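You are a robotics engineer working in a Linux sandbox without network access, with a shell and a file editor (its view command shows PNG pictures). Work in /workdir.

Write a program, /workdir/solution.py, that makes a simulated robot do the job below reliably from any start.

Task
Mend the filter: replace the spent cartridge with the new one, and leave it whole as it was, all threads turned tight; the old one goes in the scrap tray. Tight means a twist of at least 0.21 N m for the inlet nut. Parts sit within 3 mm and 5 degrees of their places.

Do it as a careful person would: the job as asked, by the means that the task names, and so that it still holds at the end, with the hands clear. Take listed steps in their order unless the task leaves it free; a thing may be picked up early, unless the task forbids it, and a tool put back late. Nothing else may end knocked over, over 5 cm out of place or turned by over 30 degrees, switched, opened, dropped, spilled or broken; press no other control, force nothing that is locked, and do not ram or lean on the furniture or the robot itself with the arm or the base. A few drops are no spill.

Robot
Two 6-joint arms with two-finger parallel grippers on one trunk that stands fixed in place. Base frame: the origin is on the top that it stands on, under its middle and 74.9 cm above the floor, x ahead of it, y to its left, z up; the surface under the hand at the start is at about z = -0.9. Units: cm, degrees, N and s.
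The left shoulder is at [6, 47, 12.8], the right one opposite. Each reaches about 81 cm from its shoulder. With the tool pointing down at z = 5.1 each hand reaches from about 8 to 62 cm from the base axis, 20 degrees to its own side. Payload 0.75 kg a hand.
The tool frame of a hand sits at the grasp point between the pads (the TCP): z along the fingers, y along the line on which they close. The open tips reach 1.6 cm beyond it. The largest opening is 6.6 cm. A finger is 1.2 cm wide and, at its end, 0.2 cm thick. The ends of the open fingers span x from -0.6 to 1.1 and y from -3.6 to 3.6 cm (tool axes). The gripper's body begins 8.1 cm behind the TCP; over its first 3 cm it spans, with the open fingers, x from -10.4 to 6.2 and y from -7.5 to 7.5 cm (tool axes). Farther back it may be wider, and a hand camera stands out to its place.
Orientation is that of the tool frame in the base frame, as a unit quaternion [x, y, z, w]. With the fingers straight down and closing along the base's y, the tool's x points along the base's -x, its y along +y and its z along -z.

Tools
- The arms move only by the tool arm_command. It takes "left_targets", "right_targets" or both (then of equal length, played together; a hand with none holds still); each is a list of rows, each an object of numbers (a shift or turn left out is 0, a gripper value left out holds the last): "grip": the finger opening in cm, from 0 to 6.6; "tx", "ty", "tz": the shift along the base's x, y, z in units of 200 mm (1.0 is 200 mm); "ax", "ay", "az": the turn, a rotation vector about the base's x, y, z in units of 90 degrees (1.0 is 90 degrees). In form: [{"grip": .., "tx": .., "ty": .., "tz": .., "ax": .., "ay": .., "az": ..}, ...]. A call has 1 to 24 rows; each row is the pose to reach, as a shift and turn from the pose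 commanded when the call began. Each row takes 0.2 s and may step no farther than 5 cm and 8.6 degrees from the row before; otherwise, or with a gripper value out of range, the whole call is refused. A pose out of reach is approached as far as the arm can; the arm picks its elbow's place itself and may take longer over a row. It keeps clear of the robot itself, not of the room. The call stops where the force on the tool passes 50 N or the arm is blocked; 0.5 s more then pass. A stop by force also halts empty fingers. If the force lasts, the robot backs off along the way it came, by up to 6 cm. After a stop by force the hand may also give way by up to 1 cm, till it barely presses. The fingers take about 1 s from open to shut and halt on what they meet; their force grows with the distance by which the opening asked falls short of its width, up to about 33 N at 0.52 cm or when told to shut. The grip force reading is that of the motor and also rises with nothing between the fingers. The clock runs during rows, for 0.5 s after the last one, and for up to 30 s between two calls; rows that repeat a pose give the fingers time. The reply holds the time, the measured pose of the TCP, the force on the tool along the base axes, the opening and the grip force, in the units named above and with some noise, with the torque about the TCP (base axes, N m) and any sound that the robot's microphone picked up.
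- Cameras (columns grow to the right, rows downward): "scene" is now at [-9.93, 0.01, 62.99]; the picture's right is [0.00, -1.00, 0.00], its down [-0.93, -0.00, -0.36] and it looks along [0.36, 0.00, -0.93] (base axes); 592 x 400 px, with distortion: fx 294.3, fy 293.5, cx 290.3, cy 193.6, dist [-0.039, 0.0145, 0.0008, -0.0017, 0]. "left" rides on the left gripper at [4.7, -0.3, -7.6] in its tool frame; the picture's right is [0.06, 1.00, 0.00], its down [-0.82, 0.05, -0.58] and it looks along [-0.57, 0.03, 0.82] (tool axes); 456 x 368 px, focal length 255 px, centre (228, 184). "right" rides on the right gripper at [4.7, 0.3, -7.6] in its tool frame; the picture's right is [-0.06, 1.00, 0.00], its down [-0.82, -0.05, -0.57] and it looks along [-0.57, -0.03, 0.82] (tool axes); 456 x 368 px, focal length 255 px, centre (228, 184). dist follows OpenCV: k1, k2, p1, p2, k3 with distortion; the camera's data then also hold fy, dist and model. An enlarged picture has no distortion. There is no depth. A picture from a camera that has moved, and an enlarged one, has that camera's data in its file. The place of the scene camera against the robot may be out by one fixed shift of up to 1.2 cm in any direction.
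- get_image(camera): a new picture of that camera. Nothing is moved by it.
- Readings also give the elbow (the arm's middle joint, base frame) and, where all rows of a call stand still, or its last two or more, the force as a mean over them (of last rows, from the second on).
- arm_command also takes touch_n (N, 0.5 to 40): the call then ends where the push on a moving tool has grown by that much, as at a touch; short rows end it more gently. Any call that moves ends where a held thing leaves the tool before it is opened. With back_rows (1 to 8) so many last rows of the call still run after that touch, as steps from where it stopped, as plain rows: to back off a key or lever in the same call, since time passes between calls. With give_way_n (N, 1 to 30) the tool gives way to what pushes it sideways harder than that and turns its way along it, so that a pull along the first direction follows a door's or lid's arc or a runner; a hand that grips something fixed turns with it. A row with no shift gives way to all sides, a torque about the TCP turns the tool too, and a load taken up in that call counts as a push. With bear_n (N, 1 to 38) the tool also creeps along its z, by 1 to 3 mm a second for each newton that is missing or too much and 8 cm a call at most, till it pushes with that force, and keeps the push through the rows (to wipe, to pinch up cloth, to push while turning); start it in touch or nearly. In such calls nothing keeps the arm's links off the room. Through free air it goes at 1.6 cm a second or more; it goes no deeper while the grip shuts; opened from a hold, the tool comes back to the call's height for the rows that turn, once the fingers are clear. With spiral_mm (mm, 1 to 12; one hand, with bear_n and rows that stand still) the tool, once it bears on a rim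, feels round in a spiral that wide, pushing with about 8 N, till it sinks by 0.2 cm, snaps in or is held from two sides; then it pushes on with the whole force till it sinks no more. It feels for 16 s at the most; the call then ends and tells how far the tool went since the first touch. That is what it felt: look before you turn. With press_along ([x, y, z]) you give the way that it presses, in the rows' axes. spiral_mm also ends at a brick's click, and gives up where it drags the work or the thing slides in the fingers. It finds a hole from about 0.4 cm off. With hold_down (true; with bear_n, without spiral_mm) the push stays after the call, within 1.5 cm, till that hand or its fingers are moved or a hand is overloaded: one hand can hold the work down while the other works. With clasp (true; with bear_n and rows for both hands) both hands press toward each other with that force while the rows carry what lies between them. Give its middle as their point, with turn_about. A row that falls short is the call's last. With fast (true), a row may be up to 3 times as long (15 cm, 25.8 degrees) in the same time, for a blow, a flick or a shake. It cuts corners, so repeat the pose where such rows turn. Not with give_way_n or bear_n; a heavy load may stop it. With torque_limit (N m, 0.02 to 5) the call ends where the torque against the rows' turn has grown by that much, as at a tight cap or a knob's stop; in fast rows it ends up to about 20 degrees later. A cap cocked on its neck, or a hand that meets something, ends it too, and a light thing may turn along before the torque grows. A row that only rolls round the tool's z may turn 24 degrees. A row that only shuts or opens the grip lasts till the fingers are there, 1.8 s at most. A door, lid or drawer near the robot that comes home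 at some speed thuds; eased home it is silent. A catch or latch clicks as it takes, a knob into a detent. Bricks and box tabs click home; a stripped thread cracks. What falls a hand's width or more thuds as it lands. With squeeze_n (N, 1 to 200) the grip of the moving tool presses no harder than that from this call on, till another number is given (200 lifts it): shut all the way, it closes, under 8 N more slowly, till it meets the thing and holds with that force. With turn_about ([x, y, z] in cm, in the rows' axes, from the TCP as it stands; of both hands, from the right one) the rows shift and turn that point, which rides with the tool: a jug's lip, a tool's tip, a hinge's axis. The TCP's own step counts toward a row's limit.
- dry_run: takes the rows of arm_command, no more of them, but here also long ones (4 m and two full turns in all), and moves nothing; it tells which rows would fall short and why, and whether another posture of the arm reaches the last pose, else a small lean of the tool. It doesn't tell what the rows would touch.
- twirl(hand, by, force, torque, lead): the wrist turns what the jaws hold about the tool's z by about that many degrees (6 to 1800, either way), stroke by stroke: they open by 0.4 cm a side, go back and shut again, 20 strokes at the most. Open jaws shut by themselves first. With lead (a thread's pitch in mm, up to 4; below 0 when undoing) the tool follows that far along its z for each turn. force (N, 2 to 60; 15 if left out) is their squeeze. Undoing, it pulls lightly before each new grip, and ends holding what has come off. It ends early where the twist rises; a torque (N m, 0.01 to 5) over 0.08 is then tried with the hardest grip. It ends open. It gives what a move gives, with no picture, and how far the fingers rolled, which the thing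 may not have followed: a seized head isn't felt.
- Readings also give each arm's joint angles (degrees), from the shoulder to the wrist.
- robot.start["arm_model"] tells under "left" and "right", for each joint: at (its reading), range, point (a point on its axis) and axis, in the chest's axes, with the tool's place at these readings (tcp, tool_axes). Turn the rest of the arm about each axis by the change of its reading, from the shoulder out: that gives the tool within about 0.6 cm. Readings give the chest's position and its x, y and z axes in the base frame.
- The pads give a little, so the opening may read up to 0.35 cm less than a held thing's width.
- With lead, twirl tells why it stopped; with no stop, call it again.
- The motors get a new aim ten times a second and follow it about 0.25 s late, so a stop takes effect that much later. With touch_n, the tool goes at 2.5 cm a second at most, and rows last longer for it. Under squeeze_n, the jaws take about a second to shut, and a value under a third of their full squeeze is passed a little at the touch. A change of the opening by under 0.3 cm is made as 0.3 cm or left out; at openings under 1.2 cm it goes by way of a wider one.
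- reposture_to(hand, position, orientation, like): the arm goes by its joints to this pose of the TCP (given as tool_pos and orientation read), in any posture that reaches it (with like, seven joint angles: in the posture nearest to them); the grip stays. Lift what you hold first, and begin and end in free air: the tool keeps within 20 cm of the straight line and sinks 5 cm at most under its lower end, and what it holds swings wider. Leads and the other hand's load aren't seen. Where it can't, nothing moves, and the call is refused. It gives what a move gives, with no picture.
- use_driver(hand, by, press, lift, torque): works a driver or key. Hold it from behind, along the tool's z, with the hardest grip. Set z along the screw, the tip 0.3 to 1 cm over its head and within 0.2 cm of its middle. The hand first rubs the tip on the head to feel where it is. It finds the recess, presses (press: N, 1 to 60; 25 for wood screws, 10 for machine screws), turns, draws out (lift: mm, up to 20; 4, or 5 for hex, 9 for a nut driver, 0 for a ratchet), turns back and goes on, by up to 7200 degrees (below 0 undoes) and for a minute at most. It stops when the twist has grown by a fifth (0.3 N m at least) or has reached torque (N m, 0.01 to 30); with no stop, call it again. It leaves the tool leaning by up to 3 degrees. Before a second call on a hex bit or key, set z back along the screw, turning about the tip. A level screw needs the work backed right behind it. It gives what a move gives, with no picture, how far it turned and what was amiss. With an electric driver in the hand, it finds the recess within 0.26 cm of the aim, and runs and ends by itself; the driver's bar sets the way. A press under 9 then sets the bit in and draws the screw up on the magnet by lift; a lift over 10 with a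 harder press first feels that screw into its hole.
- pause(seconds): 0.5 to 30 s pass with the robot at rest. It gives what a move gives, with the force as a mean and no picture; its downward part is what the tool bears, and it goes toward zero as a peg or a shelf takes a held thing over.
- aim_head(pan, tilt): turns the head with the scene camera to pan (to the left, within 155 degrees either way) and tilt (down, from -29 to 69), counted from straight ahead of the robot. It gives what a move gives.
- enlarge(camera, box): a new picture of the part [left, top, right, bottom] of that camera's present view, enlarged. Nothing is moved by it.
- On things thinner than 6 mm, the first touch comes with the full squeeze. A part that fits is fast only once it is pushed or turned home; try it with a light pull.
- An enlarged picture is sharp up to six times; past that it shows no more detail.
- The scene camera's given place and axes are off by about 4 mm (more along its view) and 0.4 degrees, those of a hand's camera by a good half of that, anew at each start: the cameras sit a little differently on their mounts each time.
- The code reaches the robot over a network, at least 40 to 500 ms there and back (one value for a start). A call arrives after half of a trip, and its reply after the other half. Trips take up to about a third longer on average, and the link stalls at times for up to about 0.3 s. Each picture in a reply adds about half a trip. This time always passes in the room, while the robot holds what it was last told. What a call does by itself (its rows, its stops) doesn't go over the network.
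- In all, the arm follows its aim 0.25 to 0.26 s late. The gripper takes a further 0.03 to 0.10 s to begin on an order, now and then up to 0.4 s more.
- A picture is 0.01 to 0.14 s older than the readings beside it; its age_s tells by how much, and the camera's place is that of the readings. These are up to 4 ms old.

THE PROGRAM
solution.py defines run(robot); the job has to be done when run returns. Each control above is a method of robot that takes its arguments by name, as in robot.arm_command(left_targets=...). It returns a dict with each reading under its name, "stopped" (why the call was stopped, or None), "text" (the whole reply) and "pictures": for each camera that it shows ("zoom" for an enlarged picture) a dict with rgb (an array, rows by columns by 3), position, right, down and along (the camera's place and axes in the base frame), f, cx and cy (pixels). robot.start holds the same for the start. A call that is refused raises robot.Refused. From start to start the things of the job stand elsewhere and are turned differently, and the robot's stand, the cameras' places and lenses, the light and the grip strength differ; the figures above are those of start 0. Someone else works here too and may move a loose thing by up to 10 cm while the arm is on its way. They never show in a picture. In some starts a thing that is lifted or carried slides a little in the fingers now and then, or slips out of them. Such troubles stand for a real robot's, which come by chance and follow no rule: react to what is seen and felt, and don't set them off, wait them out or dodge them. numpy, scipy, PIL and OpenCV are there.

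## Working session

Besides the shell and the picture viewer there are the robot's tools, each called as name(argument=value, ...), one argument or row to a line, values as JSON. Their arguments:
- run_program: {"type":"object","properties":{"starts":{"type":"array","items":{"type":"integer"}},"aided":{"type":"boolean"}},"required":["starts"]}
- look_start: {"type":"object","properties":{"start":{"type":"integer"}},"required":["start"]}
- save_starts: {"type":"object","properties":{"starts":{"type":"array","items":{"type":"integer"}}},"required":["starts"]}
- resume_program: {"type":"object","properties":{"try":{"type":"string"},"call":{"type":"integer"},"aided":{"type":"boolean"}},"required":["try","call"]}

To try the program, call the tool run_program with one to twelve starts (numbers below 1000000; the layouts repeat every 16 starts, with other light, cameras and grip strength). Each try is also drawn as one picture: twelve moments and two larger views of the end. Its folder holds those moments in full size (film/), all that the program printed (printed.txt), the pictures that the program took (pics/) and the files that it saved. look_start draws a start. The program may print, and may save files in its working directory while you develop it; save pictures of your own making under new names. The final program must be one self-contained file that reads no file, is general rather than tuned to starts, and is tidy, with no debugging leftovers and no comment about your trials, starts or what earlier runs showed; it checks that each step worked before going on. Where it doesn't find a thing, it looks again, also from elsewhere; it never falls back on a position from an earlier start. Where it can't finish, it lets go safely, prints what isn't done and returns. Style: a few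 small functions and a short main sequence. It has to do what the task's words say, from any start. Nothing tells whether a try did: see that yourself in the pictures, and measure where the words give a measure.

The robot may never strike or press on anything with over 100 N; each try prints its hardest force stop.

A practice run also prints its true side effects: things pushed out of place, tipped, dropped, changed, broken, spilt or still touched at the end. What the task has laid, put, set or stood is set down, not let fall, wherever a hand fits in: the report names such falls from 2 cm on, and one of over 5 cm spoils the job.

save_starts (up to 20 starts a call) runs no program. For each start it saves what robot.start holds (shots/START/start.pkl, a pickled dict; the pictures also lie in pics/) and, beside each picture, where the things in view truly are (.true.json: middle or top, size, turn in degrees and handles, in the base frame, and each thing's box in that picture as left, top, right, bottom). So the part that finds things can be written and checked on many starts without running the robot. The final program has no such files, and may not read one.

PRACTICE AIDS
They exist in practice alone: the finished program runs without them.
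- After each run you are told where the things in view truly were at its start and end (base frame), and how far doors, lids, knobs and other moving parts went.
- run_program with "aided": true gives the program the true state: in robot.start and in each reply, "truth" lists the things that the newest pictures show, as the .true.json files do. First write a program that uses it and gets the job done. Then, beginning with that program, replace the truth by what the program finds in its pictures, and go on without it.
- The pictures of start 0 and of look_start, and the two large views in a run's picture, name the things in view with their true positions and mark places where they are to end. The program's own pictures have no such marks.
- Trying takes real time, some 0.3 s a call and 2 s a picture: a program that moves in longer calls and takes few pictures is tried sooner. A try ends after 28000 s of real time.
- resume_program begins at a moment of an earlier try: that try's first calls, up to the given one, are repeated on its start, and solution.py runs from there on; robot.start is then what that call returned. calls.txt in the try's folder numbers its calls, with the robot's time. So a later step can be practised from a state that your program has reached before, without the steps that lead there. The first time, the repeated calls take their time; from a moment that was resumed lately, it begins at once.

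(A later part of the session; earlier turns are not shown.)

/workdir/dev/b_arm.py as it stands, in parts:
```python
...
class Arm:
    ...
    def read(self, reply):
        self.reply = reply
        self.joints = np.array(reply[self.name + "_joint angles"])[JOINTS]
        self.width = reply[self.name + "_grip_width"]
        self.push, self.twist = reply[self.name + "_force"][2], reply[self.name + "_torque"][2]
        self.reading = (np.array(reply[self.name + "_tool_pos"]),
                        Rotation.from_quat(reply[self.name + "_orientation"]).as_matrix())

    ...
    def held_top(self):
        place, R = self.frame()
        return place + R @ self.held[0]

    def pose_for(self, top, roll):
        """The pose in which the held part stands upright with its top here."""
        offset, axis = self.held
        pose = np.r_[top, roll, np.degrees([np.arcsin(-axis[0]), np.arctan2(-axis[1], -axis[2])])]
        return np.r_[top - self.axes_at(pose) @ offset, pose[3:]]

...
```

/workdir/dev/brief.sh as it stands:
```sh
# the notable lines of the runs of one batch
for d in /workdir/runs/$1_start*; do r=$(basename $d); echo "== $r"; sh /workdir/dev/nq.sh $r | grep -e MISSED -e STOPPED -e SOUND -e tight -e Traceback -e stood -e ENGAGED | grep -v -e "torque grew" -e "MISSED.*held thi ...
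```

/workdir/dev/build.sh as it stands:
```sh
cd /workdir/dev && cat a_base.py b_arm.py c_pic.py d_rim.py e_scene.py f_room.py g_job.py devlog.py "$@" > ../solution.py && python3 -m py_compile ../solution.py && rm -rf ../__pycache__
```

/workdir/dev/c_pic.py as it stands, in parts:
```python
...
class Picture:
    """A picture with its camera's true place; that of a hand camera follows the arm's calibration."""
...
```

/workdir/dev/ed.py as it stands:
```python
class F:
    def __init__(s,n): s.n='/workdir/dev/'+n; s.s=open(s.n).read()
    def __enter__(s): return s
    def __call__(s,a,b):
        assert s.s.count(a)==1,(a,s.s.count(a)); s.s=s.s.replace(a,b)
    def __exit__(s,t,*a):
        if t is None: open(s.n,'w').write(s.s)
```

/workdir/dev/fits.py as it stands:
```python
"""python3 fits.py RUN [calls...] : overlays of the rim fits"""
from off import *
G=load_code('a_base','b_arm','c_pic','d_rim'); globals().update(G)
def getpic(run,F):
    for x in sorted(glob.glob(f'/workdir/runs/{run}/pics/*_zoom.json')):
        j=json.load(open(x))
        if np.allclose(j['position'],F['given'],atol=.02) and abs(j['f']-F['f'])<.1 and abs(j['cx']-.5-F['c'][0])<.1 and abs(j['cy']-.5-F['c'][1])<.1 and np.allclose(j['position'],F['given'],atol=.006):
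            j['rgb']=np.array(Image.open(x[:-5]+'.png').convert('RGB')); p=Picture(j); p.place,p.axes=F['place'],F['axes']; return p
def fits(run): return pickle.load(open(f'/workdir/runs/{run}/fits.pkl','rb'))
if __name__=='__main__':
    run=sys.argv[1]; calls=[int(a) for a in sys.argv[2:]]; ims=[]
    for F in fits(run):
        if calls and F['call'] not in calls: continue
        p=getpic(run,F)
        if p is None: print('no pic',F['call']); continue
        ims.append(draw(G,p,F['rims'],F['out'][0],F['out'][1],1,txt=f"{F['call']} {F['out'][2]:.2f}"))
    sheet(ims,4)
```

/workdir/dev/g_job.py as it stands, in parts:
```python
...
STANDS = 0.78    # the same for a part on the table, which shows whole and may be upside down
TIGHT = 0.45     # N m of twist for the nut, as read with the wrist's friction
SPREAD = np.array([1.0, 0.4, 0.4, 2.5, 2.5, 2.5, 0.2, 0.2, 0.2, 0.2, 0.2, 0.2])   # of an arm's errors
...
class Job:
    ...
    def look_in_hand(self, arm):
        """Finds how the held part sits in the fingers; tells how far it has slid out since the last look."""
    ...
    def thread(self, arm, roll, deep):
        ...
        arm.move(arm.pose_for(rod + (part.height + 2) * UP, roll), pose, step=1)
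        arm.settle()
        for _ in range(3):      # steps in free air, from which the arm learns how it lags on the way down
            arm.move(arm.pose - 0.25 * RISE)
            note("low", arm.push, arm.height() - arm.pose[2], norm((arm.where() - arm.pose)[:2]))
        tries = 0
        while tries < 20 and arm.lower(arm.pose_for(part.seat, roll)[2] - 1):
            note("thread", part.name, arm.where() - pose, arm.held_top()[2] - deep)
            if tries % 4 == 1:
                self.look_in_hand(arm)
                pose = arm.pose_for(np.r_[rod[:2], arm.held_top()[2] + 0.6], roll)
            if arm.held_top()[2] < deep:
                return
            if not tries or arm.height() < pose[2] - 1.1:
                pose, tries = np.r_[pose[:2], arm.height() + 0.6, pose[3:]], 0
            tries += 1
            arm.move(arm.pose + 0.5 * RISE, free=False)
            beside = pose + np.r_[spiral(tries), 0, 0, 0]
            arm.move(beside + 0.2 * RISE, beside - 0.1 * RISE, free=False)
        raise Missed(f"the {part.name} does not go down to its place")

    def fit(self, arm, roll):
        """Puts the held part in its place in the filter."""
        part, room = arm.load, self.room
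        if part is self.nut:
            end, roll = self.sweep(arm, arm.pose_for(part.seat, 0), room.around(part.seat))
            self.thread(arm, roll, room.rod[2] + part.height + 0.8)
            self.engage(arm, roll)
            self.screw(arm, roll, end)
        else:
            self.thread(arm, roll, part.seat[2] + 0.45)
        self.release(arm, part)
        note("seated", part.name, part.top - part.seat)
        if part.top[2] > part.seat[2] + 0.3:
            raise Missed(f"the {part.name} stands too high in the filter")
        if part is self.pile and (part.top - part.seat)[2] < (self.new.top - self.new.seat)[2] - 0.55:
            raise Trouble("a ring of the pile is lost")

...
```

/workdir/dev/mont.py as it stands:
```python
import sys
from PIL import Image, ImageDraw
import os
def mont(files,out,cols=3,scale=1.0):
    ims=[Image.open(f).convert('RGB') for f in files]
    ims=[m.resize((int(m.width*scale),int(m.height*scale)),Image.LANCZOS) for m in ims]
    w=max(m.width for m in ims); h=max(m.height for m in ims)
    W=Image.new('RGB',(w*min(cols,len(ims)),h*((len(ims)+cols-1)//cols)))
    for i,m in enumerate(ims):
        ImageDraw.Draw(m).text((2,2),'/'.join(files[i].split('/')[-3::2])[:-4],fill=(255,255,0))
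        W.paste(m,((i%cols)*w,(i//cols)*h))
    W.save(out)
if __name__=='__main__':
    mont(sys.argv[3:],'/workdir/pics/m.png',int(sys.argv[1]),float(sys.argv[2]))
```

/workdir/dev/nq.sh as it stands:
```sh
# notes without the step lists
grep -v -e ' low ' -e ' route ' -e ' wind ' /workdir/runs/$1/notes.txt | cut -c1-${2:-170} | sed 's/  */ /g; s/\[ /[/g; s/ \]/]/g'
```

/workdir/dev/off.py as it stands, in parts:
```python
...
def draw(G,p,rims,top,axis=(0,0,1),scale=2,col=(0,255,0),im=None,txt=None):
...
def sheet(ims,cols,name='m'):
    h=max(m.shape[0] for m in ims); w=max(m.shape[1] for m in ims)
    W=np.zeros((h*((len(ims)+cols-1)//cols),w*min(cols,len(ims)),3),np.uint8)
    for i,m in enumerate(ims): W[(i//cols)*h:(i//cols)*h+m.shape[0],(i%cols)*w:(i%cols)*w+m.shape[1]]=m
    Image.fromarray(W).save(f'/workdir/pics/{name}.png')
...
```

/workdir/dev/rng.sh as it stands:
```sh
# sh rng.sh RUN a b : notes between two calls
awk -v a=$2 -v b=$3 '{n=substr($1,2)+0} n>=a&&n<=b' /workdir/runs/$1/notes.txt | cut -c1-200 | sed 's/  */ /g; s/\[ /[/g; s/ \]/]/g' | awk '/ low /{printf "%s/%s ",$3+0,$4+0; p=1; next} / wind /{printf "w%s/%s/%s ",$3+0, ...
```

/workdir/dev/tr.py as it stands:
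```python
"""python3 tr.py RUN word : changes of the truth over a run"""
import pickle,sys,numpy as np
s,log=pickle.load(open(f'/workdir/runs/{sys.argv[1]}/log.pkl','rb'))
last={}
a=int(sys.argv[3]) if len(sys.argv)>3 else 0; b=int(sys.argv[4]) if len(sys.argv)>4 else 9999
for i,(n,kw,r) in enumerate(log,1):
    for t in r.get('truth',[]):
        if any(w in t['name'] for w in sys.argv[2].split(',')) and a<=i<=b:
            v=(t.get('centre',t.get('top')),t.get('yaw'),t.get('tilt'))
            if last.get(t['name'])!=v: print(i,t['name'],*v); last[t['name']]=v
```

```bash
cd /workdir/dev; cat > t30.py <<'E'
from fits import *
import re
D=[]
for d in sorted(glob.glob('/workdir/runs/0[56]*_start*')):
    run=os.path.basename(d)
    if run<'053' or not os.path.exists(d+'/fits.pkl'): continue
    notes=open(d+'/notes.txt').read()
    m=re.findall(r'\[(\d+)\] seated housing \[(.*?)\]',notes)
    if not m: continue
    F=fits(run)
    c,off=int(m[-1][0]),np.array(m[-1][1].split(),float)
    L=[(int(a),np.array(b.split(),float)) for a,b in re.findall(r'\[(\d+)\] look housing \[(.*?)\]',notes)]
    last=[l for l in L if l[0]<=c][-1]; seat=last[1]-off
    for kind,l in (('first',L[0]),('last',last)):
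        f=[f for f in F if f['call']==l[0]][0]; p=getpic(run,f)
        if p is None: continue
        D.append(dict(run=run,kind=kind,seat=seat,rims=f['rims'],guess=f['top'],out=f['out'],p={k:(v.astype(np.uint8) if k=='rgb' else v) for k,v in p.__dict__.items()}))
pickle.dump(D,open('t30.pkl','wb'))
for kind in ('first','last'):
    E=np.array([d['out'][0]-d['seat'] for d in D if d['kind']==kind]); print(kind,len(E),E.mean(0),E.std(0),np.sort(E[:,2])[[0,1,2,-3,-2,-1]])
S=sorted(D,key=lambda d:(d['out'][0]-d['seat'])[2]); ims=[]
for d in S[:3]+S[-3:]:
    p=Picture.__new__(Picture); p.__dict__.update(d['p']); p.rgb=p.rgb.astype(np.float32)
    ims.append(draw(G,p,d['rims'],d['out'][0],d['out'][1],1,txt=f"{d['run']} {d['kind']} {(d['out'][0]-d['seat'])[2]:.2f}"))
sheet(ims,3)
E
python3 t30.py; grep -n "def sheet" -A8 off.py
```

```text
first 100 [ 0.02 -0.03 -0.05] [0.03 0.04 0.11] [-0.34 -0.34 -0.31  0.11  0.11  0.14]
last 100 [ 0.02 -0.03 -0.07] [0.04 0.13 0.15] [-0.71 -0.37 -0.37  0.23  0.23  0.23]
41:def sheet(ims,cols,name='m'):
42-    h=max(m.shape[0] for m in ims); w=max(m.shape[1] for m in ims)
43-    W=np.zeros((h*((len(ims)+cols-1)//cols),w*min(cols,len(ims)),3),np.uint8)
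44-    for i,m in enumerate(ims): W[(i//cols)*h:(i//cols)*h+m.shape[0],(i%cols)*w:(i%cols)*w+m.shape[1]]=m
45-    Image.fromarray(W).save(f'/workdir/pics/{name}.png')
46-def truths(start,out):
47-    T={}
48-    for t in start['truth']: T[t['name']]=t
49-    for e in out:
```

View /workdir/pics/m.png

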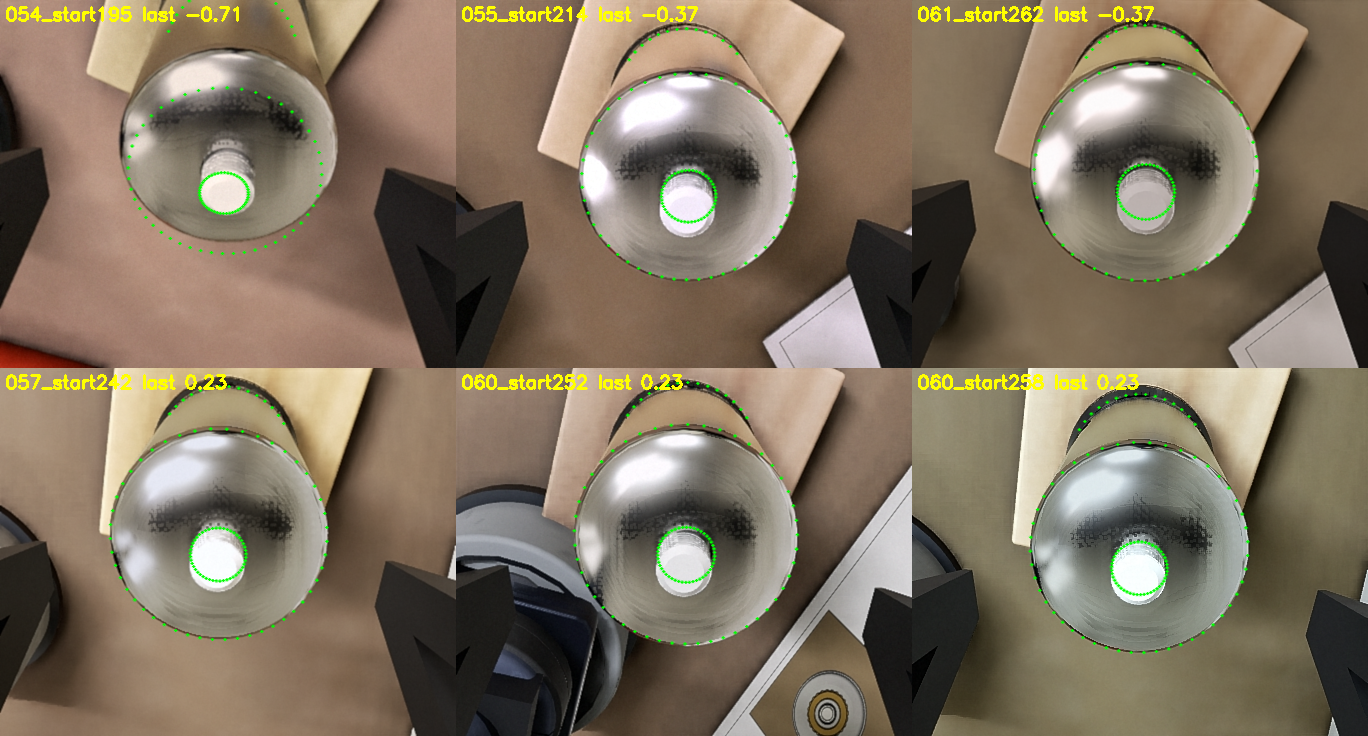

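```bash
cd /workdir/dev; cat > t31.py <<'E'
import re,glob,os,numpy as np
np.set_printoptions(precision=2,suppress=True,linewidth=200)
for name in ('new cartridge','pile of rings','housing','inlet nut'):
    S=[];C=[];Fin=[]
    for d in sorted(glob.glob('/workdir/runs/0[56]*_start*')):
        run=os.path.basename(d)
        if run<'053' or not os.path.exists(d+'/notes.txt'): continue
        notes=open(d+'/notes.txt').read()
        m=re.findall(r'seated %s \[(.*?)\]'%name,notes)
        S+=[float(x.split()[2]) for x in m]
        t=[float(x) for x in re.findall(r'thread %s \[.*?\] (-?[\d.]+)'%name,notes)]
        if len(m)==1 and t and t[-1]<0: C+=[x-t[-1] for x in t[:-1]]; Fin.append(t[-1])
    S=np.sort(S); C=np.sort(C); Fin=np.sort(Fin)
    print(name,len(S),S.mean().round(2),S.std().round(2),S[:3],S[-5:],'catches',len(C),C[:12],'final',Fin[:2],Fin[-3:])
E
python3 t31.py; grep -h "tight" ../runs/06*/notes.txt | awk '{print $NF}' | tr -d ']' | sort -n | tr '\n' ' '
```

```text
new cartridge 105 -0.03 0.1 [-0.25 -0.24 -0.24] [0.1  0.11 0.11 0.11 0.11] catches 24 [8.84 8.9  8.92 8.92 8.93 9.34 9.36 9.36 9.36 9.36 9.37 9.38] final [-0.71 -0.71] [-0.26 -0.23 -0.14]
pile of rings 103 -0.03 0.1 [-0.27 -0.27 -0.24] [0.07 0.07 0.08 0.1  0.12] catches 10 [3.38 3.39 3.39 4.68 5.45 5.55 5.63 5.63 5.66 5.91] final [-0.72 -0.69] [-0.28 -0.26 -0.18]
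housing 100 -0.07 0.15 [-0.71 -0.37 -0.37] [0.18 0.19 0.23 0.23 0.23] catches 128 [0.75 0.82 0.85 0.88 0.9  0.91 0.92 0.92 0.92 0.92 0.93 0.94] final [-0.69 -0.68] [-0.25 -0.23 -0.22]
inlet nut 93 -0.09 0.09 [-0.34 -0.33 -0.33] [0.02 0.03 0.04 0.04 0.04] catches 2 [0.44 1.15] final [-1.36 -1.32] [-0.72 -0.71 -0.68]
[0.47 [0.47 [0.48 [0.5 [0.5 [0.5 [0.52 [0.52 [0.52 [0.53 0.37 0.45 0.45 0.45 0.45 0.45 0.45 0.46 0.47 0.47 0.47 0.47 0.47 0.47 0.48 0.48 0.49 0.51 0.51 0.52 0.53 0.54 0.55 0.57 0.59 
```

```bash
cd /workdir/dev; cat > /tmp/e.py <<'E'
from ed import F
with F('g_job.py') as rep:
    rep('''TIGHT = 0.45 ''','''CAUGHT = 0.45    # a part that rests this far over its seat has caught on something
TIGHT = 0.45 ''')
    rep('''            if tries % 4 == 1:
                self.look_in_hand(arm)
                pose = arm.pose_for(np.r_[rod[:2], arm.held_top()[2] + 0.6], roll)
            if arm.held_top()[2] < deep:
                return
''','''            if tries % 4 == 1 and arm.held_top()[2] > deep:
                self.look_in_hand(arm)
                pose = arm.pose_for(np.r_[rod[:2], arm.held_top()[2] + 0.6], roll)
            if arm.held_top()[2] < deep:
                return
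''')
    rep('part.seat[2] + 0.45)','part.seat[2] + CAUGHT)')
    rep('''        if part.top[2] > part.seat[2] + 0.3:
            raise''','''        if part.top[2] > part.seat[2] + CAUGHT:
            raise''')
E
PYTHONPATH=. python3 /tmp/e.py; sh build.sh; ls ../runs/064_start284/film | tail -1; python3 mont.py 1 1 ../runs/064_start284/film/11_*.png
```

```text
11_651s.png
```

View /workdir/pics/m.png

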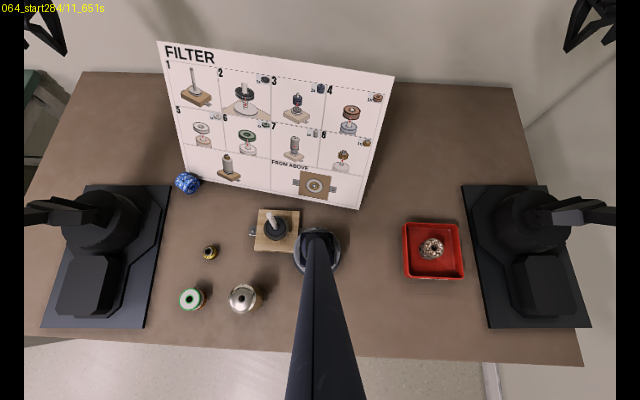

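run_program(
  starts=[290,291,292,293,294,295,296,297,298,299,300,301],
  aided=true,
)

```text
start 290: the program ran to its end; ended at 1040 s after 607 calls; force stops 0; side effects: none; picture: runs/066_start290/film.png
truly, at the start (base frame, cm): new cartridge middle [9.3, -7.4, 1.3], turned -179.0 degrees; filter housing middle [12.4, 10.3, 8.2], turned -90.0 degrees; inlet nut middle [12.4, 10.3, 14.2], turned -90.0 degrees; scrap top [9.2, -24.6, -0.2], turned -90.0 degrees; leaflet middle [33.6, 14.0, 13.4], turned -75.0 degrees; scrap tray middle [9.2, -24.6, 1.2], turned -90.0 degrees
truly, at the end (base frame, cm): filter housing middle [12.4, 10.3, 8.2], turned -90.0 degrees; inlet nut middle [12.4, 10.3, 14.2], turned 143.0 degrees; spent cartridge middle [8.7, -24.5, 1.7], turned -153.0 degrees; scrap top [9.3, -24.4, -0.2], turned -90.0 degrees; leaflet middle [33.6, 14.0, 13.4], turned -75.0 degrees; scrap tray middle [9.3, -24.4, 1.2], turned -90.0 degrees
The filter is mended.

start 291: the program ran to its end; ended at 1054 s after 568 calls; force stops 0; side effects: none; picture: runs/066_start291/film.png
truly, at the start (base frame, cm): new cartridge middle [16.7, -8.2, 1.0], turned 142.0 degrees; filter housing middle [14.4, 8.7, 7.7], turned -99.0 degrees; inlet nut middle [14.4, 8.7, 13.5], turned 56.0 degrees; scrap top [5.8, -25.4, -0.5], turned -99.0 degrees; leaflet middle [44.2, 17.0, 11.6], turned -104.0 degrees; scrap tray middle [5.8, -25.4, 0.8], turned -99.0 degrees
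truly, at the end (base frame, cm): filter housing middle [14.4, 8.7, 7.7], turned -100.0 degrees; inlet nut middle [14.4, 8.7, 13.4], turned 110.0 degrees; spent cartridge middle [6.1, -24.9, 1.3], turned -47.0 degrees; scrap top [5.8, -25.4, -0.5], turned -99.0 degrees; leaflet middle [44.2, 17.0, 11.6], turned -104.0 degrees; scrap tray middle [5.8, -25.4, 0.8], turned -99.0 degrees
The filter is mended.

start 292: the program ran to its end; ended at 1454 s after 846 calls; force stops 0; side effects: none; picture: runs/066_start292/film.png
truly, at the start (base frame, cm): new cartridge middle [8.3, -9.4, 1.8], turned 59.0 degrees; filter housing middle [10.7, 9.0, 8.7], turned -96.0 degrees; inlet nut middle [10.7, 9.0, 14.9], turned -139.0 degrees; scrap top [4.3, -25.5, 0.4], turned -96.0 degrees; leaflet middle [35.3, -0.8, 13.3], turned -84.0 degrees; scrap tray middle [4.3, -25.5, 1.8], turned -96.0 degrees
truly, at the end (base frame, cm): filter housing middle [10.8, 9.0, 8.7], turned -145.0 degrees; inlet nut middle [10.7, 9.0, 14.6], turned -93.0 degrees; spent cartridge middle [4.4, -24.7, 2.2], turned -131.0 degrees; scrap top [4.3, -25.5, 0.4], turned -96.0 degrees; scrap tray middle [4.3, -25.5, 1.8], turned -96.0 degrees
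The filter is mended.

start 293: the program ran to its end; ended at 935 s after 583 calls; force stops 0; side effects: none; picture: runs/066_start293/film.png
truly, at the start (base frame, cm): new cartridge middle [27.8, 7.3, 0.9], turned -83.0 degrees; filter housing middle [19.8, 11.9, 7.6], turned -93.0 degrees; inlet nut middle [19.8, 11.9, 13.7], turned 64.0 degrees; scrap top [15.2, -22.9, -0.6], turned -93.0 degrees; leaflet middle [43.9, -2.3, 11.5], turned -89.0 degrees; scrap tray middle [15.2, -22.9, 0.7], turned -93.0 degrees
truly, at the end (base frame, cm): new cartridge middle [19.8, 11.9, 5.8], turned -105.0 degrees; filter housing middle [19.8, 12.0, 7.6], turned -93.0 degrees; inlet nut middle [19.8, 11.9, 13.5], turned -48.0 degrees; spent cartridge middle [14.1, -23.1, 1.3], turned -142.0 degrees; scrap top [15.2, -22.8, -0.6], turned -93.0 degrees; scrap tray middle [15.2, -22.8, 0.7], turned -93.0 degrees
The filter is mended.

start 294: the program ran to its end; ended at 1075 s after 641 calls; force stops 0; side effects: none; picture: runs/066_start294/film.png
truly, at the start (base frame, cm): new cartridge middle [12.8, -8.5, 1.2], turned -123.0 degrees; filter housing middle [12.6, 12.6, 8.2], turned -100.0 degrees; inlet nut middle [12.6, 12.6, 14.5], turned -37.0 degrees; scrap top [3.7, -21.4, -0.3], turned -100.0 degrees; leaflet middle [39.3, 14.1, 12.4], turned -118.0 degrees
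truly, at the end (base frame, cm): filter housing middle [12.6, 12.6, 8.2], turned -101.0 degrees; inlet nut middle [12.6, 12.6, 14.2], turned -41.0 degrees; spent cartridge middle [3.9, -21.0, 1.6], turned -134.0 degrees; scrap top [3.7, -21.4, -0.3], turned -100.0 degrees; leaflet middle [39.3, 14.1, 12.4], turned -118.0 degrees; scrap tray middle [3.7, -21.4, 1.0], turned -100.0 degrees
The filter is mended.

start 295: the program ran to its end; ended at 1367 s after 852 calls; force stops 0; side effects: none; picture: runs/066_start295/film.png
truly, at the start (base frame, cm): new cartridge middle [23.7, 7.1, 1.7], turned -136.0 degrees; filter housing middle [13.4, 8.3, 8.6], turned -78.0 degrees; inlet nut middle [13.4, 8.3, 14.6], turned 46.0 degrees; scrap top [22.2, -12.8, 0.3], turned -163.0 degrees; leaflet middle [45.1, 18.4, 13.7], turned -73.0 degrees; scrap tray middle [22.2, -12.8, 1.5], turned -163.0 degrees
truly, at the end (base frame, cm): new cartridge middle [13.3, 8.3, 6.8], turned -135.0 degrees; filter housing middle [13.4, 8.4, 8.6], turned -9.0 degrees; inlet nut middle [13.4, 8.3, 14.5], turned -4.0 degrees; spent cartridge middle [21.8, -12.3, 2.1], turned -96.0 degrees; scrap top [22.2, -12.7, 0.3], turned -163.0 degrees; leaflet middle [45.1, 18.4, 13.7], turned -73.0 degrees; scrap tray middle [22.2, -12.7, 1.5], turned -163.0 degrees
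The filter is mended.

start 296: the program ran to its end; ended at 973 s after 606 calls; force stops 0; side effects: none; picture: runs/066_start296/film.png
truly, at the start (base frame, cm): new cartridge middle [17.5, 6.9, 1.8], turned -60.0 degrees; filter housing middle [13.8, -11.4, 8.8], turned 100.0 degrees; inlet nut middle [13.8, -11.4, 14.8], turned 40.0 degrees; scrap top [10.4, 23.6, 0.4], turned 100.0 degrees; scrap tray middle [10.4, 23.6, 1.7], turned 100.0 degrees
truly, at the end (base frame, cm): filter housing middle [13.8, -11.4, 8.8], turned 101.0 degrees; inlet nut middle [13.8, -11.4, 14.7], turned -73.0 degrees; spent cartridge middle [9.8, 23.0, 2.2], turned 57.0 degrees; scrap top [10.4, 23.6, 0.4], turned 100.0 degrees; scrap tray middle [10.4, 23.6, 1.7], turned 100.0 degrees
The filter is mended.

start 297: the program ran to its end; ended at 1028 s after 642 calls; force stops 0; side effects: none; picture: runs/066_start297/film.png
truly, at the start (base frame, cm): new cartridge middle [5.6, -9.0, 0.9], turned -131.0 degrees; filter housing middle [8.6, 4.4, 7.5], turned -93.0 degrees; inlet nut middle [8.6, 4.4, 13.3], turned 14.0 degrees; scrap top [1.7, -23.3, -0.5], turned -102.0 degrees; leaflet middle [24.5, -1.5, 11.6], turned -100.0 degrees
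truly, at the end (base frame, cm): filter housing middle [8.6, 4.5, 7.5], turned -92.0 degrees; inlet nut middle [8.6, 4.4, 13.2], turned -58.0 degrees; spent cartridge middle [1.7, -22.4, 1.3], turned -34.0 degrees; scrap top [1.7, -23.3, -0.5], turned -102.0 degrees
The filter is mended.

start 298: the program ran to its end; ended at 1019 s after 644 calls; force stops 0; side effects: none; picture: runs/066_start298/film.png
truly, at the start (base frame, cm): new cartridge middle [11.0, 4.1, 1.1], turned 127.0 degrees; filter housing middle [20.3, 10.6, 7.7], turned -96.0 degrees; inlet nut middle [20.3, 10.6, 13.4], turned 51.0 degrees; scrap top [7.6, -17.1, -0.2], turned 76.0 degrees; leaflet middle [39.9, -4.1, 12.5], turned -98.0 degrees; scrap tray middle [7.6, -17.1, 1.1], turned 76.0 degrees
truly, at the end (base frame, cm): filter housing middle [20.3, 10.6, 7.7], turned 21.0 degrees; inlet nut middle [20.3, 10.6, 13.3], turned -41.0 degrees; spent cartridge middle [7.9, -16.5, 1.5], turned -109.0 degrees; scrap top [7.6, -17.1, -0.2], turned 76.0 degrees
The filter is mended.

start 299: the program ran to its end; ended at 1206 s after 628 calls; force stops 0; side effects: none; picture: runs/066_start299/film.png
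truly, at the start (base frame, cm): new cartridge middle [15.0, -9.4, 1.2], turned 27.0 degrees; filter housing middle [11.9, 10.8, 7.9], turned -85.0 degrees; inlet nut middle [11.9, 10.8, 13.8], turned 128.0 degrees; scrap top [12.2, -24.3, -0.2], turned -85.0 degrees; leaflet middle [35.8, 9.7, 12.8], turned -75.0 degrees; scrap tray middle [12.2, -24.3, 1.1], turned -85.0 degrees
truly, at the end (base frame, cm): filter housing middle [12.0, 10.8, 7.9], turned -84.0 degrees; inlet nut middle [11.9, 10.8, 13.7], turned 162.0 degrees; spent cartridge middle [11.5, -24.6, 1.6], turned -150.0 degrees; scrap top [12.2, -24.2, -0.2], turned -85.0 degrees; scrap tray middle [12.2, -24.2, 1.1], turned -85.0 degrees; leaflet middle [35.8, 9.7, 12.8], turned -75.0 degrees
The filter is mended.

start 300: the program ran to its end; ended at 1550 s after 899 calls; force stops 0; side effects: none; picture: runs/066_start300/film.png
truly, at the start (base frame, cm): new cartridge middle [-4.9, -14.2, 0.9], turned 50.0 degrees; filter housing middle [5.1, 9.0, 7.7], turned -93.0 degrees; inlet nut middle [5.1, 9.0, 13.5], turned -93.0 degrees; scrap top [0.4, -25.8, -0.5], turned -93.0 degrees; leaflet middle [24.5, 9.2, 12.8], turned -102.0 degrees; scrap tray middle [0.4, -25.8, 0.8], turned -93.0 degrees
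truly, at the end (base frame, cm): filter housing middle [5.1, 9.0, 7.7], turned -92.0 degrees; inlet nut middle [5.1, 9.0, 13.5], turned -77.0 degrees; spent cartridge middle [0.7, -25.6, 1.3], turned -124.0 degrees; scrap top [0.4, -25.8, -0.5], turned -93.0 degrees; leaflet middle [24.5, 9.2, 12.8], turned -102.0 degrees
The filter is mended.

start 301: the program ran to its end; ended at 927 s after 536 calls; force stops 0; side effects: none; picture: runs/066_start301/film.png
truly, at the start (base frame, cm): new cartridge middle [21.3, -5.0, 1.2], turned -69.0 degrees; filter housing middle [13.2, 5.4, 7.8], turned -102.0 degrees; inlet nut middle [13.2, 5.4, 13.5], turned -5.0 degrees; scrap top [2.9, -28.1, -0.1], turned -102.0 degrees; leaflet middle [45.1, -2.5, 12.3], turned -102.0 degrees; scrap tray middle [2.9, -28.1, 1.2], turned -102.0 degrees
truly, at the end (base frame, cm): new cartridge middle [13.2, 5.4, 6.0], turned -75.0 degrees; filter housing middle [13.2, 5.5, 7.8], turned -103.0 degrees; inlet nut middle [13.2, 5.4, 13.5], turned -12.0 degrees; spent cartridge middle [2.9, -28.2, 1.6], turned -85.0 degrees; scrap top [2.8, -28.1, -0.1], turned -102.0 degrees; scrap tray middle [2.8, -28.1, 1.2], turned -102.0 degrees
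The filter is mended.
```

run_program(
  starts=[302,303,304,305,306,307,308,309,310,311,312,313],
  aided=true,
)

```text
start 302: the program ran to its end; ended at 1127 s after 595 calls; force stops 0; side effects: none; picture: runs/067_start302/film.png
truly, at the start (base frame, cm): new cartridge middle [18.6, 11.9, 1.0], turned 135.0 degrees; filter housing middle [12.1, -9.1, 7.7], turned 102.0 degrees; inlet nut middle [12.1, -9.1, 13.6], turned 7.0 degrees; scrap top [8.0, 25.8, -0.4], turned 102.0 degrees; scrap tray middle [8.0, 25.8, 1.0], turned 102.0 degrees
truly, at the end (base frame, cm): filter housing middle [12.1, -9.1, 7.7], turned 102.0 degrees; inlet nut middle [12.1, -9.1, 13.5], turned 171.0 degrees; spent cartridge middle [7.4, 25.1, 1.4], turned 54.0 degrees; scrap top [8.0, 25.8, -0.4], turned 102.0 degrees; scrap tray middle [8.0, 25.8, 1.0], turned 102.0 degrees
The filter is mended.

start 303: the program ran to its end; ended at 1012 s after 713 calls; force stops 0; side effects: none; picture: runs/067_start303/film.png
truly, at the start (base frame, cm): new cartridge middle [24.9, 11.4, 1.3], turned 72.0 degrees; filter housing middle [14.9, 10.0, 8.0], turned -101.0 degrees; inlet nut middle [14.9, 10.0, 13.7], turned -101.0 degrees; scrap top [5.3, -23.8, -0.1], turned -101.0 degrees; leaflet middle [42.1, -2.1, 12.4], turned -114.0 degrees; scrap tray middle [5.3, -23.8, 1.2], turned -101.0 degrees
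truly, at the end (base frame, cm): outlet screen middle [15.0, 10.0, 3.9], turned -100.0 degrees; new cartridge middle [15.0, 10.0, 6.2], turned 0.0 degrees; mineral bead cup middle [14.9, 10.1, 8.9], turned -101.0 degrees; sediment pad middle [17.4, -5.4, 0.1], turned -101.0 degrees; inlet screen middle [17.5, -5.3, 1.1], turned -79.0 degrees; filter housing middle [14.7, 26.3, 4.0], turned -92.0 degrees; inlet nut middle [0.8, 17.8, 0.8], turned 28.0 degrees; spent cartridge middle [4.7, -24.2, 1.7], turned -119.0 degrees; scrap top [5.3, -23.8, -0.1], turned -101.0 degrees; scrap tray middle [5.3, -23.8, 1.2], turned -101.0 degrees
Stopped, as the pile of rings is not where it was. Not done: pile of rings fitted to the filter; housing fitted to the filter; inlet nut fitted to the filter.

start 304: the program ran to its end; ended at 1155 s after 595 calls; force stops 0; side effects: none; picture: runs/067_start304/film.png
truly, at the start (base frame, cm): new cartridge middle [9.6, -3.0, 0.9], turned 155.0 degrees; filter housing middle [9.9, 11.0, 7.5], turned -100.0 degrees; inlet nut middle [9.9, 11.0, 13.3], turned -94.0 degrees; scrap top [1.1, -23.0, -0.5], turned -100.0 degrees
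truly, at the end (base frame, cm): filter housing middle [10.0, 11.0, 7.5], turned -85.0 degrees; inlet nut middle [9.9, 11.0, 13.2], turned 52.0 degrees; spent cartridge middle [0.8, -23.0, 1.3], turned -44.0 degrees; scrap top [1.1, -23.0, -0.5], turned -100.0 degrees
The filter is mended.

start 305: the program ran to its end; ended at 898 s after 576 calls; force stops 0; side effects: none; picture: runs/067_start305/film.png
truly, at the start (base frame, cm): new cartridge middle [8.6, -9.6, 1.2], turned -152.0 degrees; filter housing middle [17.4, 9.0, 7.8], turned -94.0 degrees; inlet nut middle [17.4, 9.0, 13.7], turned 126.0 degrees; scrap top [12.0, -25.8, -0.2], turned -94.0 degrees; leaflet middle [44.8, 6.5, 13.4], turned -114.0 degrees; scrap tray middle [12.0, -25.8, 1.1], turned -94.0 degrees
truly, at the end (base frame, cm): filter housing middle [17.3, 8.9, 7.8], turned -95.0 degrees; inlet nut middle [17.4, 9.0, 13.4], turned -159.0 degrees; spent cartridge middle [11.7, -26.0, 1.6], turned -142.0 degrees; scrap top [12.0, -25.8, -0.2], turned -94.0 degrees; scrap tray middle [12.0, -25.8, 1.1], turned -94.0 degrees
The filter is mended.

start 306: the program ran to its end; ended at 1007 s after 598 calls; force stops 0; side effects: none; picture: runs/067_start306/film.png
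truly, at the start (base frame, cm): new cartridge middle [9.3, -7.4, 1.3], turned -179.0 degrees; filter housing middle [12.4, 10.3, 8.2], turned -90.0 degrees; inlet nut middle [12.4, 10.3, 14.2], turned -90.0 degrees; scrap top [9.2, -24.6, -0.2], turned -90.0 degrees; leaflet middle [33.6, 14.0, 13.4], turned -75.0 degrees; scrap tray middle [9.2, -24.6, 1.2], turned -90.0 degrees
truly, at the end (base frame, cm): filter housing middle [12.4, 10.3, 8.2], turned -91.0 degrees; inlet nut middle [12.4, 10.3, 14.2], turned 146.0 degrees; spent cartridge middle [8.6, -24.7, 1.7], turned -165.0 degrees; scrap top [9.3, -24.5, -0.2], turned -90.0 degrees; leaflet middle [33.6, 14.0, 13.4], turned -75.0 degrees; scrap tray middle [9.3, -24.5, 1.2], turned -90.0 degrees
The filter is mended.

start 307: the program ran to its end; ended at 1012 s after 615 calls; force stops 0; side effects: none; picture: runs/067_start307/film.png
truly, at the start (base frame, cm): new cartridge middle [16.7, -8.2, 1.0], turned 142.0 degrees; filter housing middle [14.4, 8.7, 7.7], turned -99.0 degrees; inlet nut middle [14.4, 8.7, 13.5], turned 56.0 degrees; scrap top [5.8, -25.4, -0.5], turned -99.0 degrees; leaflet middle [44.2, 17.0, 11.6], turned -104.0 degrees; scrap tray middle [5.8, -25.4, 0.8], turned -99.0 degrees
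truly, at the end (base frame, cm): filter housing middle [14.5, 8.7, 7.7], turned 56.0 degrees; inlet nut middle [14.4, 8.7, 13.4], turned 53.0 degrees; spent cartridge middle [6.0, -25.1, 1.3], turned -135.0 degrees; scrap top [5.8, -25.2, -0.5], turned -99.0 degrees; leaflet middle [44.2, 17.0, 11.6], turned -104.0 degrees; scrap tray middle [5.8, -25.2, 0.8], turned -99.0 degrees
The filter is mended.

start 308: the program ran to its end; ended at 985 s after 586 calls; force stops 0; side effects: none; picture: runs/067_start308/film.png
truly, at the start (base frame, cm): new cartridge middle [8.3, -9.4, 1.8], turned 59.0 degrees; filter housing middle [10.7, 9.0, 8.7], turned -96.0 degrees; inlet nut middle [10.7, 9.0, 14.9], turned -139.0 degrees; scrap top [4.3, -25.5, 0.4], turned -96.0 degrees; leaflet middle [35.3, -0.8, 13.3], turned -84.0 degrees; scrap tray middle [4.3, -25.5, 1.8], turned -96.0 degrees
truly, at the end (base frame, cm): filter housing middle [10.7, 8.9, 8.7], turned -96.0 degrees; inlet nut middle [10.7, 9.0, 14.6], turned 109.0 degrees; spent cartridge middle [4.6, -24.7, 2.2], turned -131.0 degrees; scrap top [4.3, -25.4, 0.4], turned -96.0 degrees; scrap tray middle [4.3, -25.4, 1.8], turned -96.0 degrees
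The filter is mended.

start 309: the program ran to its end; ended at 976 s after 610 calls; force stops 0; side effects: none; picture: runs/067_start309/film.png
truly, at the start (base frame, cm): new cartridge middle [27.8, 7.3, 0.9], turned -83.0 degrees; filter housing middle [19.8, 11.9, 7.6], turned -93.0 degrees; inlet nut middle [19.8, 11.9, 13.7], turned 64.0 degrees; scrap top [15.2, -22.9, -0.6], turned -93.0 degrees; leaflet middle [43.9, -2.3, 11.5], turned -89.0 degrees; scrap tray middle [15.2, -22.9, 0.7], turned -93.0 degrees
truly, at the end (base frame, cm): new cartridge middle [19.8, 11.9, 5.8], turned -86.0 degrees; filter housing middle [19.7, 11.9, 7.6], turned 43.0 degrees; inlet nut middle [19.8, 11.9, 13.5], turned -57.0 degrees; spent cartridge middle [14.2, -22.8, 1.3], turned -142.0 degrees; scrap top [15.2, -22.9, -0.6], turned -93.0 degrees; scrap tray middle [15.2, -22.9, 0.7], turned -93.0 degrees
The filter is mended.

start 310: the program ran to its end; ended at 1120 s after 578 calls; force stops 0; side effects: none; picture: runs/067_start310/film.png
truly, at the start (base frame, cm): new cartridge middle [12.8, -8.5, 1.2], turned -123.0 degrees; filter housing middle [12.6, 12.6, 8.2], turned -100.0 degrees; inlet nut middle [12.6, 12.6, 14.5], turned -37.0 degrees; scrap top [3.7, -21.4, -0.3], turned -100.0 degrees; leaflet middle [39.3, 14.1, 12.4], turned -118.0 degrees
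truly, at the end (base frame, cm): filter housing middle [12.5, 12.6, 8.2], turned -100.0 degrees; inlet nut middle [12.6, 12.6, 14.2], turned -44.0 degrees; spent cartridge middle [3.8, -20.7, 1.6], turned -133.0 degrees; scrap top [3.7, -21.4, -0.3], turned -100.0 degrees; leaflet middle [39.3, 14.1, 12.4], turned -118.0 degrees; scrap tray middle [3.7, -21.4, 1.0], turned -100.0 degrees
The filter is mended.

start 311: the program ran to its end; ended at 1021 s after 639 calls; force stops 0; side effects: none; picture: runs/067_start311/film.png
truly, at the start (base frame, cm): new cartridge middle [23.7, 7.1, 1.7], turned -136.0 degrees; filter housing middle [13.4, 8.3, 8.6], turned -78.0 degrees; inlet nut middle [13.4, 8.3, 14.6], turned 46.0 degrees; scrap top [22.2, -12.8, 0.3], turned -163.0 degrees; leaflet middle [45.1, 18.4, 13.7], turned -73.0 degrees; scrap tray middle [22.2, -12.8, 1.5], turned -163.0 degrees
truly, at the end (base frame, cm): filter housing middle [13.4, 8.4, 8.6], turned -78.0 degrees; inlet nut middle [13.4, 8.3, 14.5], turned 2.0 degrees; spent cartridge middle [21.7, -12.4, 2.1], turned -95.0 degrees; scrap top [22.2, -12.8, 0.3], turned -163.0 degrees; leaflet middle [45.1, 18.4, 13.7], turned -73.0 degrees; scrap tray middle [22.2, -12.8, 1.5], turned -163.0 degrees
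The filter is mended.

start 312: the program ran to its end; ended at 1032 s after 588 calls; force stops 0; side effects: none; picture: runs/067_start312/film.png
truly, at the start (base frame, cm): new cartridge middle [17.5, 6.9, 1.8], turned -60.0 degrees; filter housing middle [13.8, -11.4, 8.8], turned 100.0 degrees; inlet nut middle [13.8, -11.4, 14.8], turned 40.0 degrees; scrap top [10.4, 23.6, 0.4], turned 100.0 degrees; scrap tray middle [10.4, 23.6, 1.7], turned 100.0 degrees
truly, at the end (base frame, cm): filter housing middle [13.8, -11.4, 8.8], turned 100.0 degrees; inlet nut middle [13.8, -11.4, 14.7], turned -74.0 degrees; spent cartridge middle [10.2, 23.4, 2.2], turned 43.0 degrees; scrap top [10.4, 23.6, 0.4], turned 100.0 degrees; scrap tray middle [10.4, 23.6, 1.7], turned 100.0 degrees
The filter is mended.

start 313: the program ran to its end; ended at 1105 s after 679 calls; force stops 0; side effects: none; picture: runs/067_start313/film.png
truly, at the start (base frame, cm): new cartridge middle [5.6, -9.0, 0.9], turned -131.0 degrees; filter housing middle [8.6, 4.4, 7.5], turned -93.0 degrees; inlet nut middle [8.6, 4.4, 13.3], turned 14.0 degrees; scrap top [1.7, -23.3, -0.5], turned -102.0 degrees; leaflet middle [24.5, -1.5, 11.6], turned -100.0 degrees; scrap tray middle [1.7, -23.3, 0.7], turned -102.0 degrees
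truly, at the end (base frame, cm): outlet screen middle [8.6, 4.4, 3.5], turned -93.0 degrees; new cartridge middle [8.6, 4.5, 5.7], turned -158.0 degrees; mineral bead cup middle [8.5, 4.4, 8.4], turned -94.0 degrees; sediment pad middle [8.6, 4.4, 9.9], turned -94.0 degrees; inlet screen middle [8.6, 4.4, 11.0], turned -94.0 degrees; filter housing middle [-8.2, 14.1, 3.6], turned 161.0 degrees; inlet nut middle [3.1, 20.2, 0.3], turned 132.0 degrees; spent cartridge middle [1.4, -22.7, 1.3], turned -34.0 degrees; scrap top [1.7, -23.1, -0.5], turned -102.0 degrees
solution.py:404: RuntimeWarning: Mean of empty slice.
  return fit[:, facing | (rims[:, 1:] > -1)].mean(-1)
  ret = um.true_divide(
Stopped, as the left hand did not get there (out of reach). Not done: housing fitted to the filter; inlet nut fitted to the filter.
While letting go, the left hand did not get there (out of reach).
```

```bash
cd /workdir/dev; for b in 066 067; do sh brief.sh $b | sed 's/tight \[.* \([0-9.]* [0-9.]*\)\]/tight \1/' | tr '\n' ' ' | sed 's/== /\n/g'; done
```

```text
066_start290 [598] tight 0.4 0.52 
066_start291 [559] tight 0.39 0.54 
066_start292 [575] MISSED the fingers did not close on the inlet nut [837] tight [0.53] 
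066_start293 [574] tight [0.54] 
066_start294 [632] tight 0.43 0.56 
066_start295 [292] MISSED the new cartridge is not where it was [594] MISSED the housing does not go down to its place [843] tight [0.45] 
066_start296 [597] tight 0.42 0.47 
066_start297 [633] tight [0.56] 
066_start298 [360] MISSED the housing is not where it was [635] tight 0.41 0.49 
066_start299 [619] tight [0.58] 
066_start300 [890] tight [0.36 0.45] 
066_start301 [527] tight 0.36 0.54 
067_start302 [586] tight 0.4 0.45 
067_start303 [361] MISSED the pile of rings is not where it was [535] MISSED the pile of rings does not go down to its place [556] MISSED the pile of rings is not where it was [570] MISSED the pile of rings is not where it was [584] MISSED the pile of rings is not where it was [598] MISSED the pile of rings is not where it was [612] MISSED the pile of rings is not where it was [626] MISSED the pile of rings is not where it was 
067_start304 [586] tight [0.43 0.56] 
067_start305 [184] MISSED the views of the spent cartridge do not agree [567] tight 0.4 0.5 
067_start306 [589] tight [0.42 0.49] 
067_start307 [453] MISSED the inlet nut is not where it was [606] tight 0.32 0.46 
067_start308 [577] tight [0.49] 
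067_start309 [255] MISSED the new cartridge is not where it was [467] NOT ENGAGED 0 [601] tight [0.42 0.55] 
067_start310 [569] tight 0.43 0.55 
067_start311 [350] MISSED the pile of rings does not sit right in the fingers [630] tight [0.63] 
067_start312 [579] tight 0.4 0.49 
067_start313 [420] STOPPED  5 (left hand): the held thing left the tool [470] stood [0.14 0.07 0.22 -0.19 0.3 -0.02] [474] MISSED the housing is not where it was [517] stood [0.05 -0.08 -0.21 -0.01 0.27 0.25] [521] MISSED the housing is not where it was [554] stood [-0.01 -0.06 -0.02 -0.15 0.08 0.11] [558] MISSED the housing is not where it was [599] stood [0.01 0.09 0.23 -0.14 -0.01 0.04] 
```

```bash
cd /workdir/dev; sh rng.sh 067_start303 340 575 | grep -v -e 'spot.*1.20 .* 1\.[0-9]*$' | cut -c1-150 | awk '/thread/{n++; if(n>6 && n%5) next} {print}'; python3 tr.py 067_start303 "cup" 340 560 | tail -12
```

```text
4.1/0.13 4.7/0.12 3.9/0.15 3.5/0.06 4.4/0.15 3.7/0.09 1.1/-0.05 4.4/0.15 4.6/0.09 4.1/0.14 4.6/0.09 4.6/0.06 4.8/0.06 4.4/0.11 4.4/0.11 10/0.2 19.4/0.
[357] thread pile of rings [-0.01 -0.02 -6.86 0.07 0.49 -0.09] -0.26
[361] look pile of rings [14.14 8.1 10.97] [0.36 -1.46 -0.75] 0.34
[361] MISSED the pile of rings is not where it was
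[372] spot pile of rings 1.20 [13.91 9.53 14.] [0.13 -0.03 2.29] 0.54
[373] spot pile of rings 11 [18.43 11.4 5.83] [4.66 1.83 2.67] 0.59
[378] spot pile of rings 1.20 [13.9 9.53 14.] [0.13 -0.03 2.29] 0.53
[378] plan pile of rings [6.77 0.] left [13.8 9.57 12.2 0. 0. 0.] [13.8 9.57 9.73 0. 0. 0.] True
[380] look pile of rings [13.84 9.45 14.75] [0.04 -0.12 0.75] 1.05
[382] grasp pile of rings [-0.01 0.05 -0.14 0.16 0. 0.] 3.78 4.23
[384] in hand pile of rings [-0.04 0. -0.34] [0.84 1.13 0.02] 1.26 [-0.25] 3.78
[387] in hand pile of rings [-0. 0.02 0.02] [-0.14 -0.03 -0.] 1.31 [0.34] 3.78
4.7/0 3.3/-0.05 4.5/-0.14 4.2/-0.09 4.4/-0.03 5.6/0.1 4.7/0.18 4.2/0.11 3.8/0.08 5.2/0.03 4.7/0.09 4/0.05 4.7/0.18 3.3/0.13 4.9/0.08 4.8/0.08 3.3/0.17
[416] thread pile of rings [-0.01 -0.01 -5.21 0.02 0.21 0.07] 1.38
5.2/0.18 4.4/0.19 15.1/0.41 
[422] thread pile of rings [-0. -0.03 -0.59 0. 0.2 0.23] 1.40
[423] in hand pile of rings [0.07 0.04 0.01] [0.24 -0.07 0.] 1.32 [0.86] 3.78
4.4/0.12 4.9/0.07 16.7/0.34 
[429] thread pile of rings [0.05 -0.06 -0.66 -0.02 -0.13 0.18] 1.33
4.3/-0.14 8.4/0.09 17.3/0.38 
[435] thread pile of rings [0.06 0.04 -0.63 0.11 0.57 0.51] 1.35
3.8/0.06 4.6/0.13 14.2/0.4 
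[441] thread pile of rings [-0.02 -0.01 -0.6 -0.34 0.11 0.31] 1.39
4.3/0.07 4.7/0.16 16.2/0.36 
[448] in hand pile of rings [0.02 -0.02 -0.05] [-0.79 0.39 0.] 1.29 [0.85] 3.78
2.2/-0.08 6.2/0.17 14.3/0.45 
4.3/0.06 5.8/0.16 14.1/0.45 
2.6/-0.04 6.1/0.15 17.3/0.43 
[466] thread pile of rings [0.03 0. -0.57 0.29 0.12 0.78] 1.41
4.3/0.18 5/0.26 11.5/0.43 
[473] in hand pile of rings [0.02 0.02 0.01] [0.82 -0.81 -0.01] 1.29 [0.7] 3.78
4.3/0.07 5/0.17 11.2/0.41 
4.4/0.15 5/0.12 14.1/0.39 
3.7/0.01 4.7/0.12 15/0.4 
5.3/0.15 5.2/0.11 16.7/0.39 
[497] thread pile of rings [0.05 0.01 -0.61 -0.04 -0.02 0.6] 1.39
[498] in hand pile of rings [-0.02 -0.01 0.02] [-1.15 0.64 0.] 1.30 [0.91] 3.78
3.2/-0.09 9.1/0.14 
5.6/0.12 6.1/0.15 17.3/0.42 
3.9/0.02 6/0.14 16.7/0.41 
2.4/0.1 4.2/0.17 13.5/0.43 
[522] in hand pile of rings [0.01 -0.01 -0.] [1.08 -0.38 -0.] 1.29 [0.73] 3.75
7/0.1 10.2/0.05 
[527] thread pile of rings [0.03 -0.02 -0.64 0.1 -0.56 0.64] 1.37
4.6/0.04 4.6/0.11 7.9/0.38 
[535] MISSED the pile of rings does not go down to its place
[536] route [5.84 14. 7.36] [-2.34 -5.49 -2.07] 1.57 1.57 1.57
[545] in hand pile of rings [0.01 0.03 0.01] [0.3 -0.45 0.] 1.31 [0.06] 3.75
3.4/-0.11 3.7/0.07 3.7/-0.09 7.9/0.04 8.9/0.34 
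[552] down pile of rings [-0.21 0.13 -0.16 -0.27 -0.13 0.28]
[556] look pile of rings [16.08 -5.54 2.25] [0.28 0.34 -0.75] 0.57
[556] MISSED the pile of rings is not where it was
[568] plan pile of rings [6.83 0.05] left [15.8 -5.88 1.2 0. 0. 0.] [13.8 9.57 9.73 0. 0. 0.] True
[568] route [-2.15 -7.99 -3.79] [3.77 12.62 7.93] 2.69 1.76 2.69
[570] look pile of rings [16.04 -5.49 2.32] [0.24 0.39 -0.68] 0.57
[570] MISSED the pile of rings is not where it was
355 mineral bead cup [14.9, 10.0, 8.9] -101.0 0
415 mineral bead cup [14.9, 10.0, 8.9] -100.0 0
416 mineral bead cup [14.9, 10.0, 8.9] -100.0 1
417 mineral bead cup [14.9, 10.0, 8.9] -100.0 0
446 mineral bead cup [14.9, 10.0, 8.9] -99.0 0
480 mineral bead cup [14.9, 10.1, 8.9] -99.0 0
484 mineral bead cup [14.9, 10.0, 8.9] -99.0 0
486 mineral bead cup [14.9, 10.1, 8.9] -100.0 0
489 mineral bead cup [14.9, 10.0, 8.9] -99.0 0
492 mineral bead cup [14.9, 10.1, 8.9] -101.0 0
520 mineral bead cup [14.9, 10.0, 8.9] -101.0 1
523 mineral bead cup [14.9, 10.1, 8.9] -101.0 0
```

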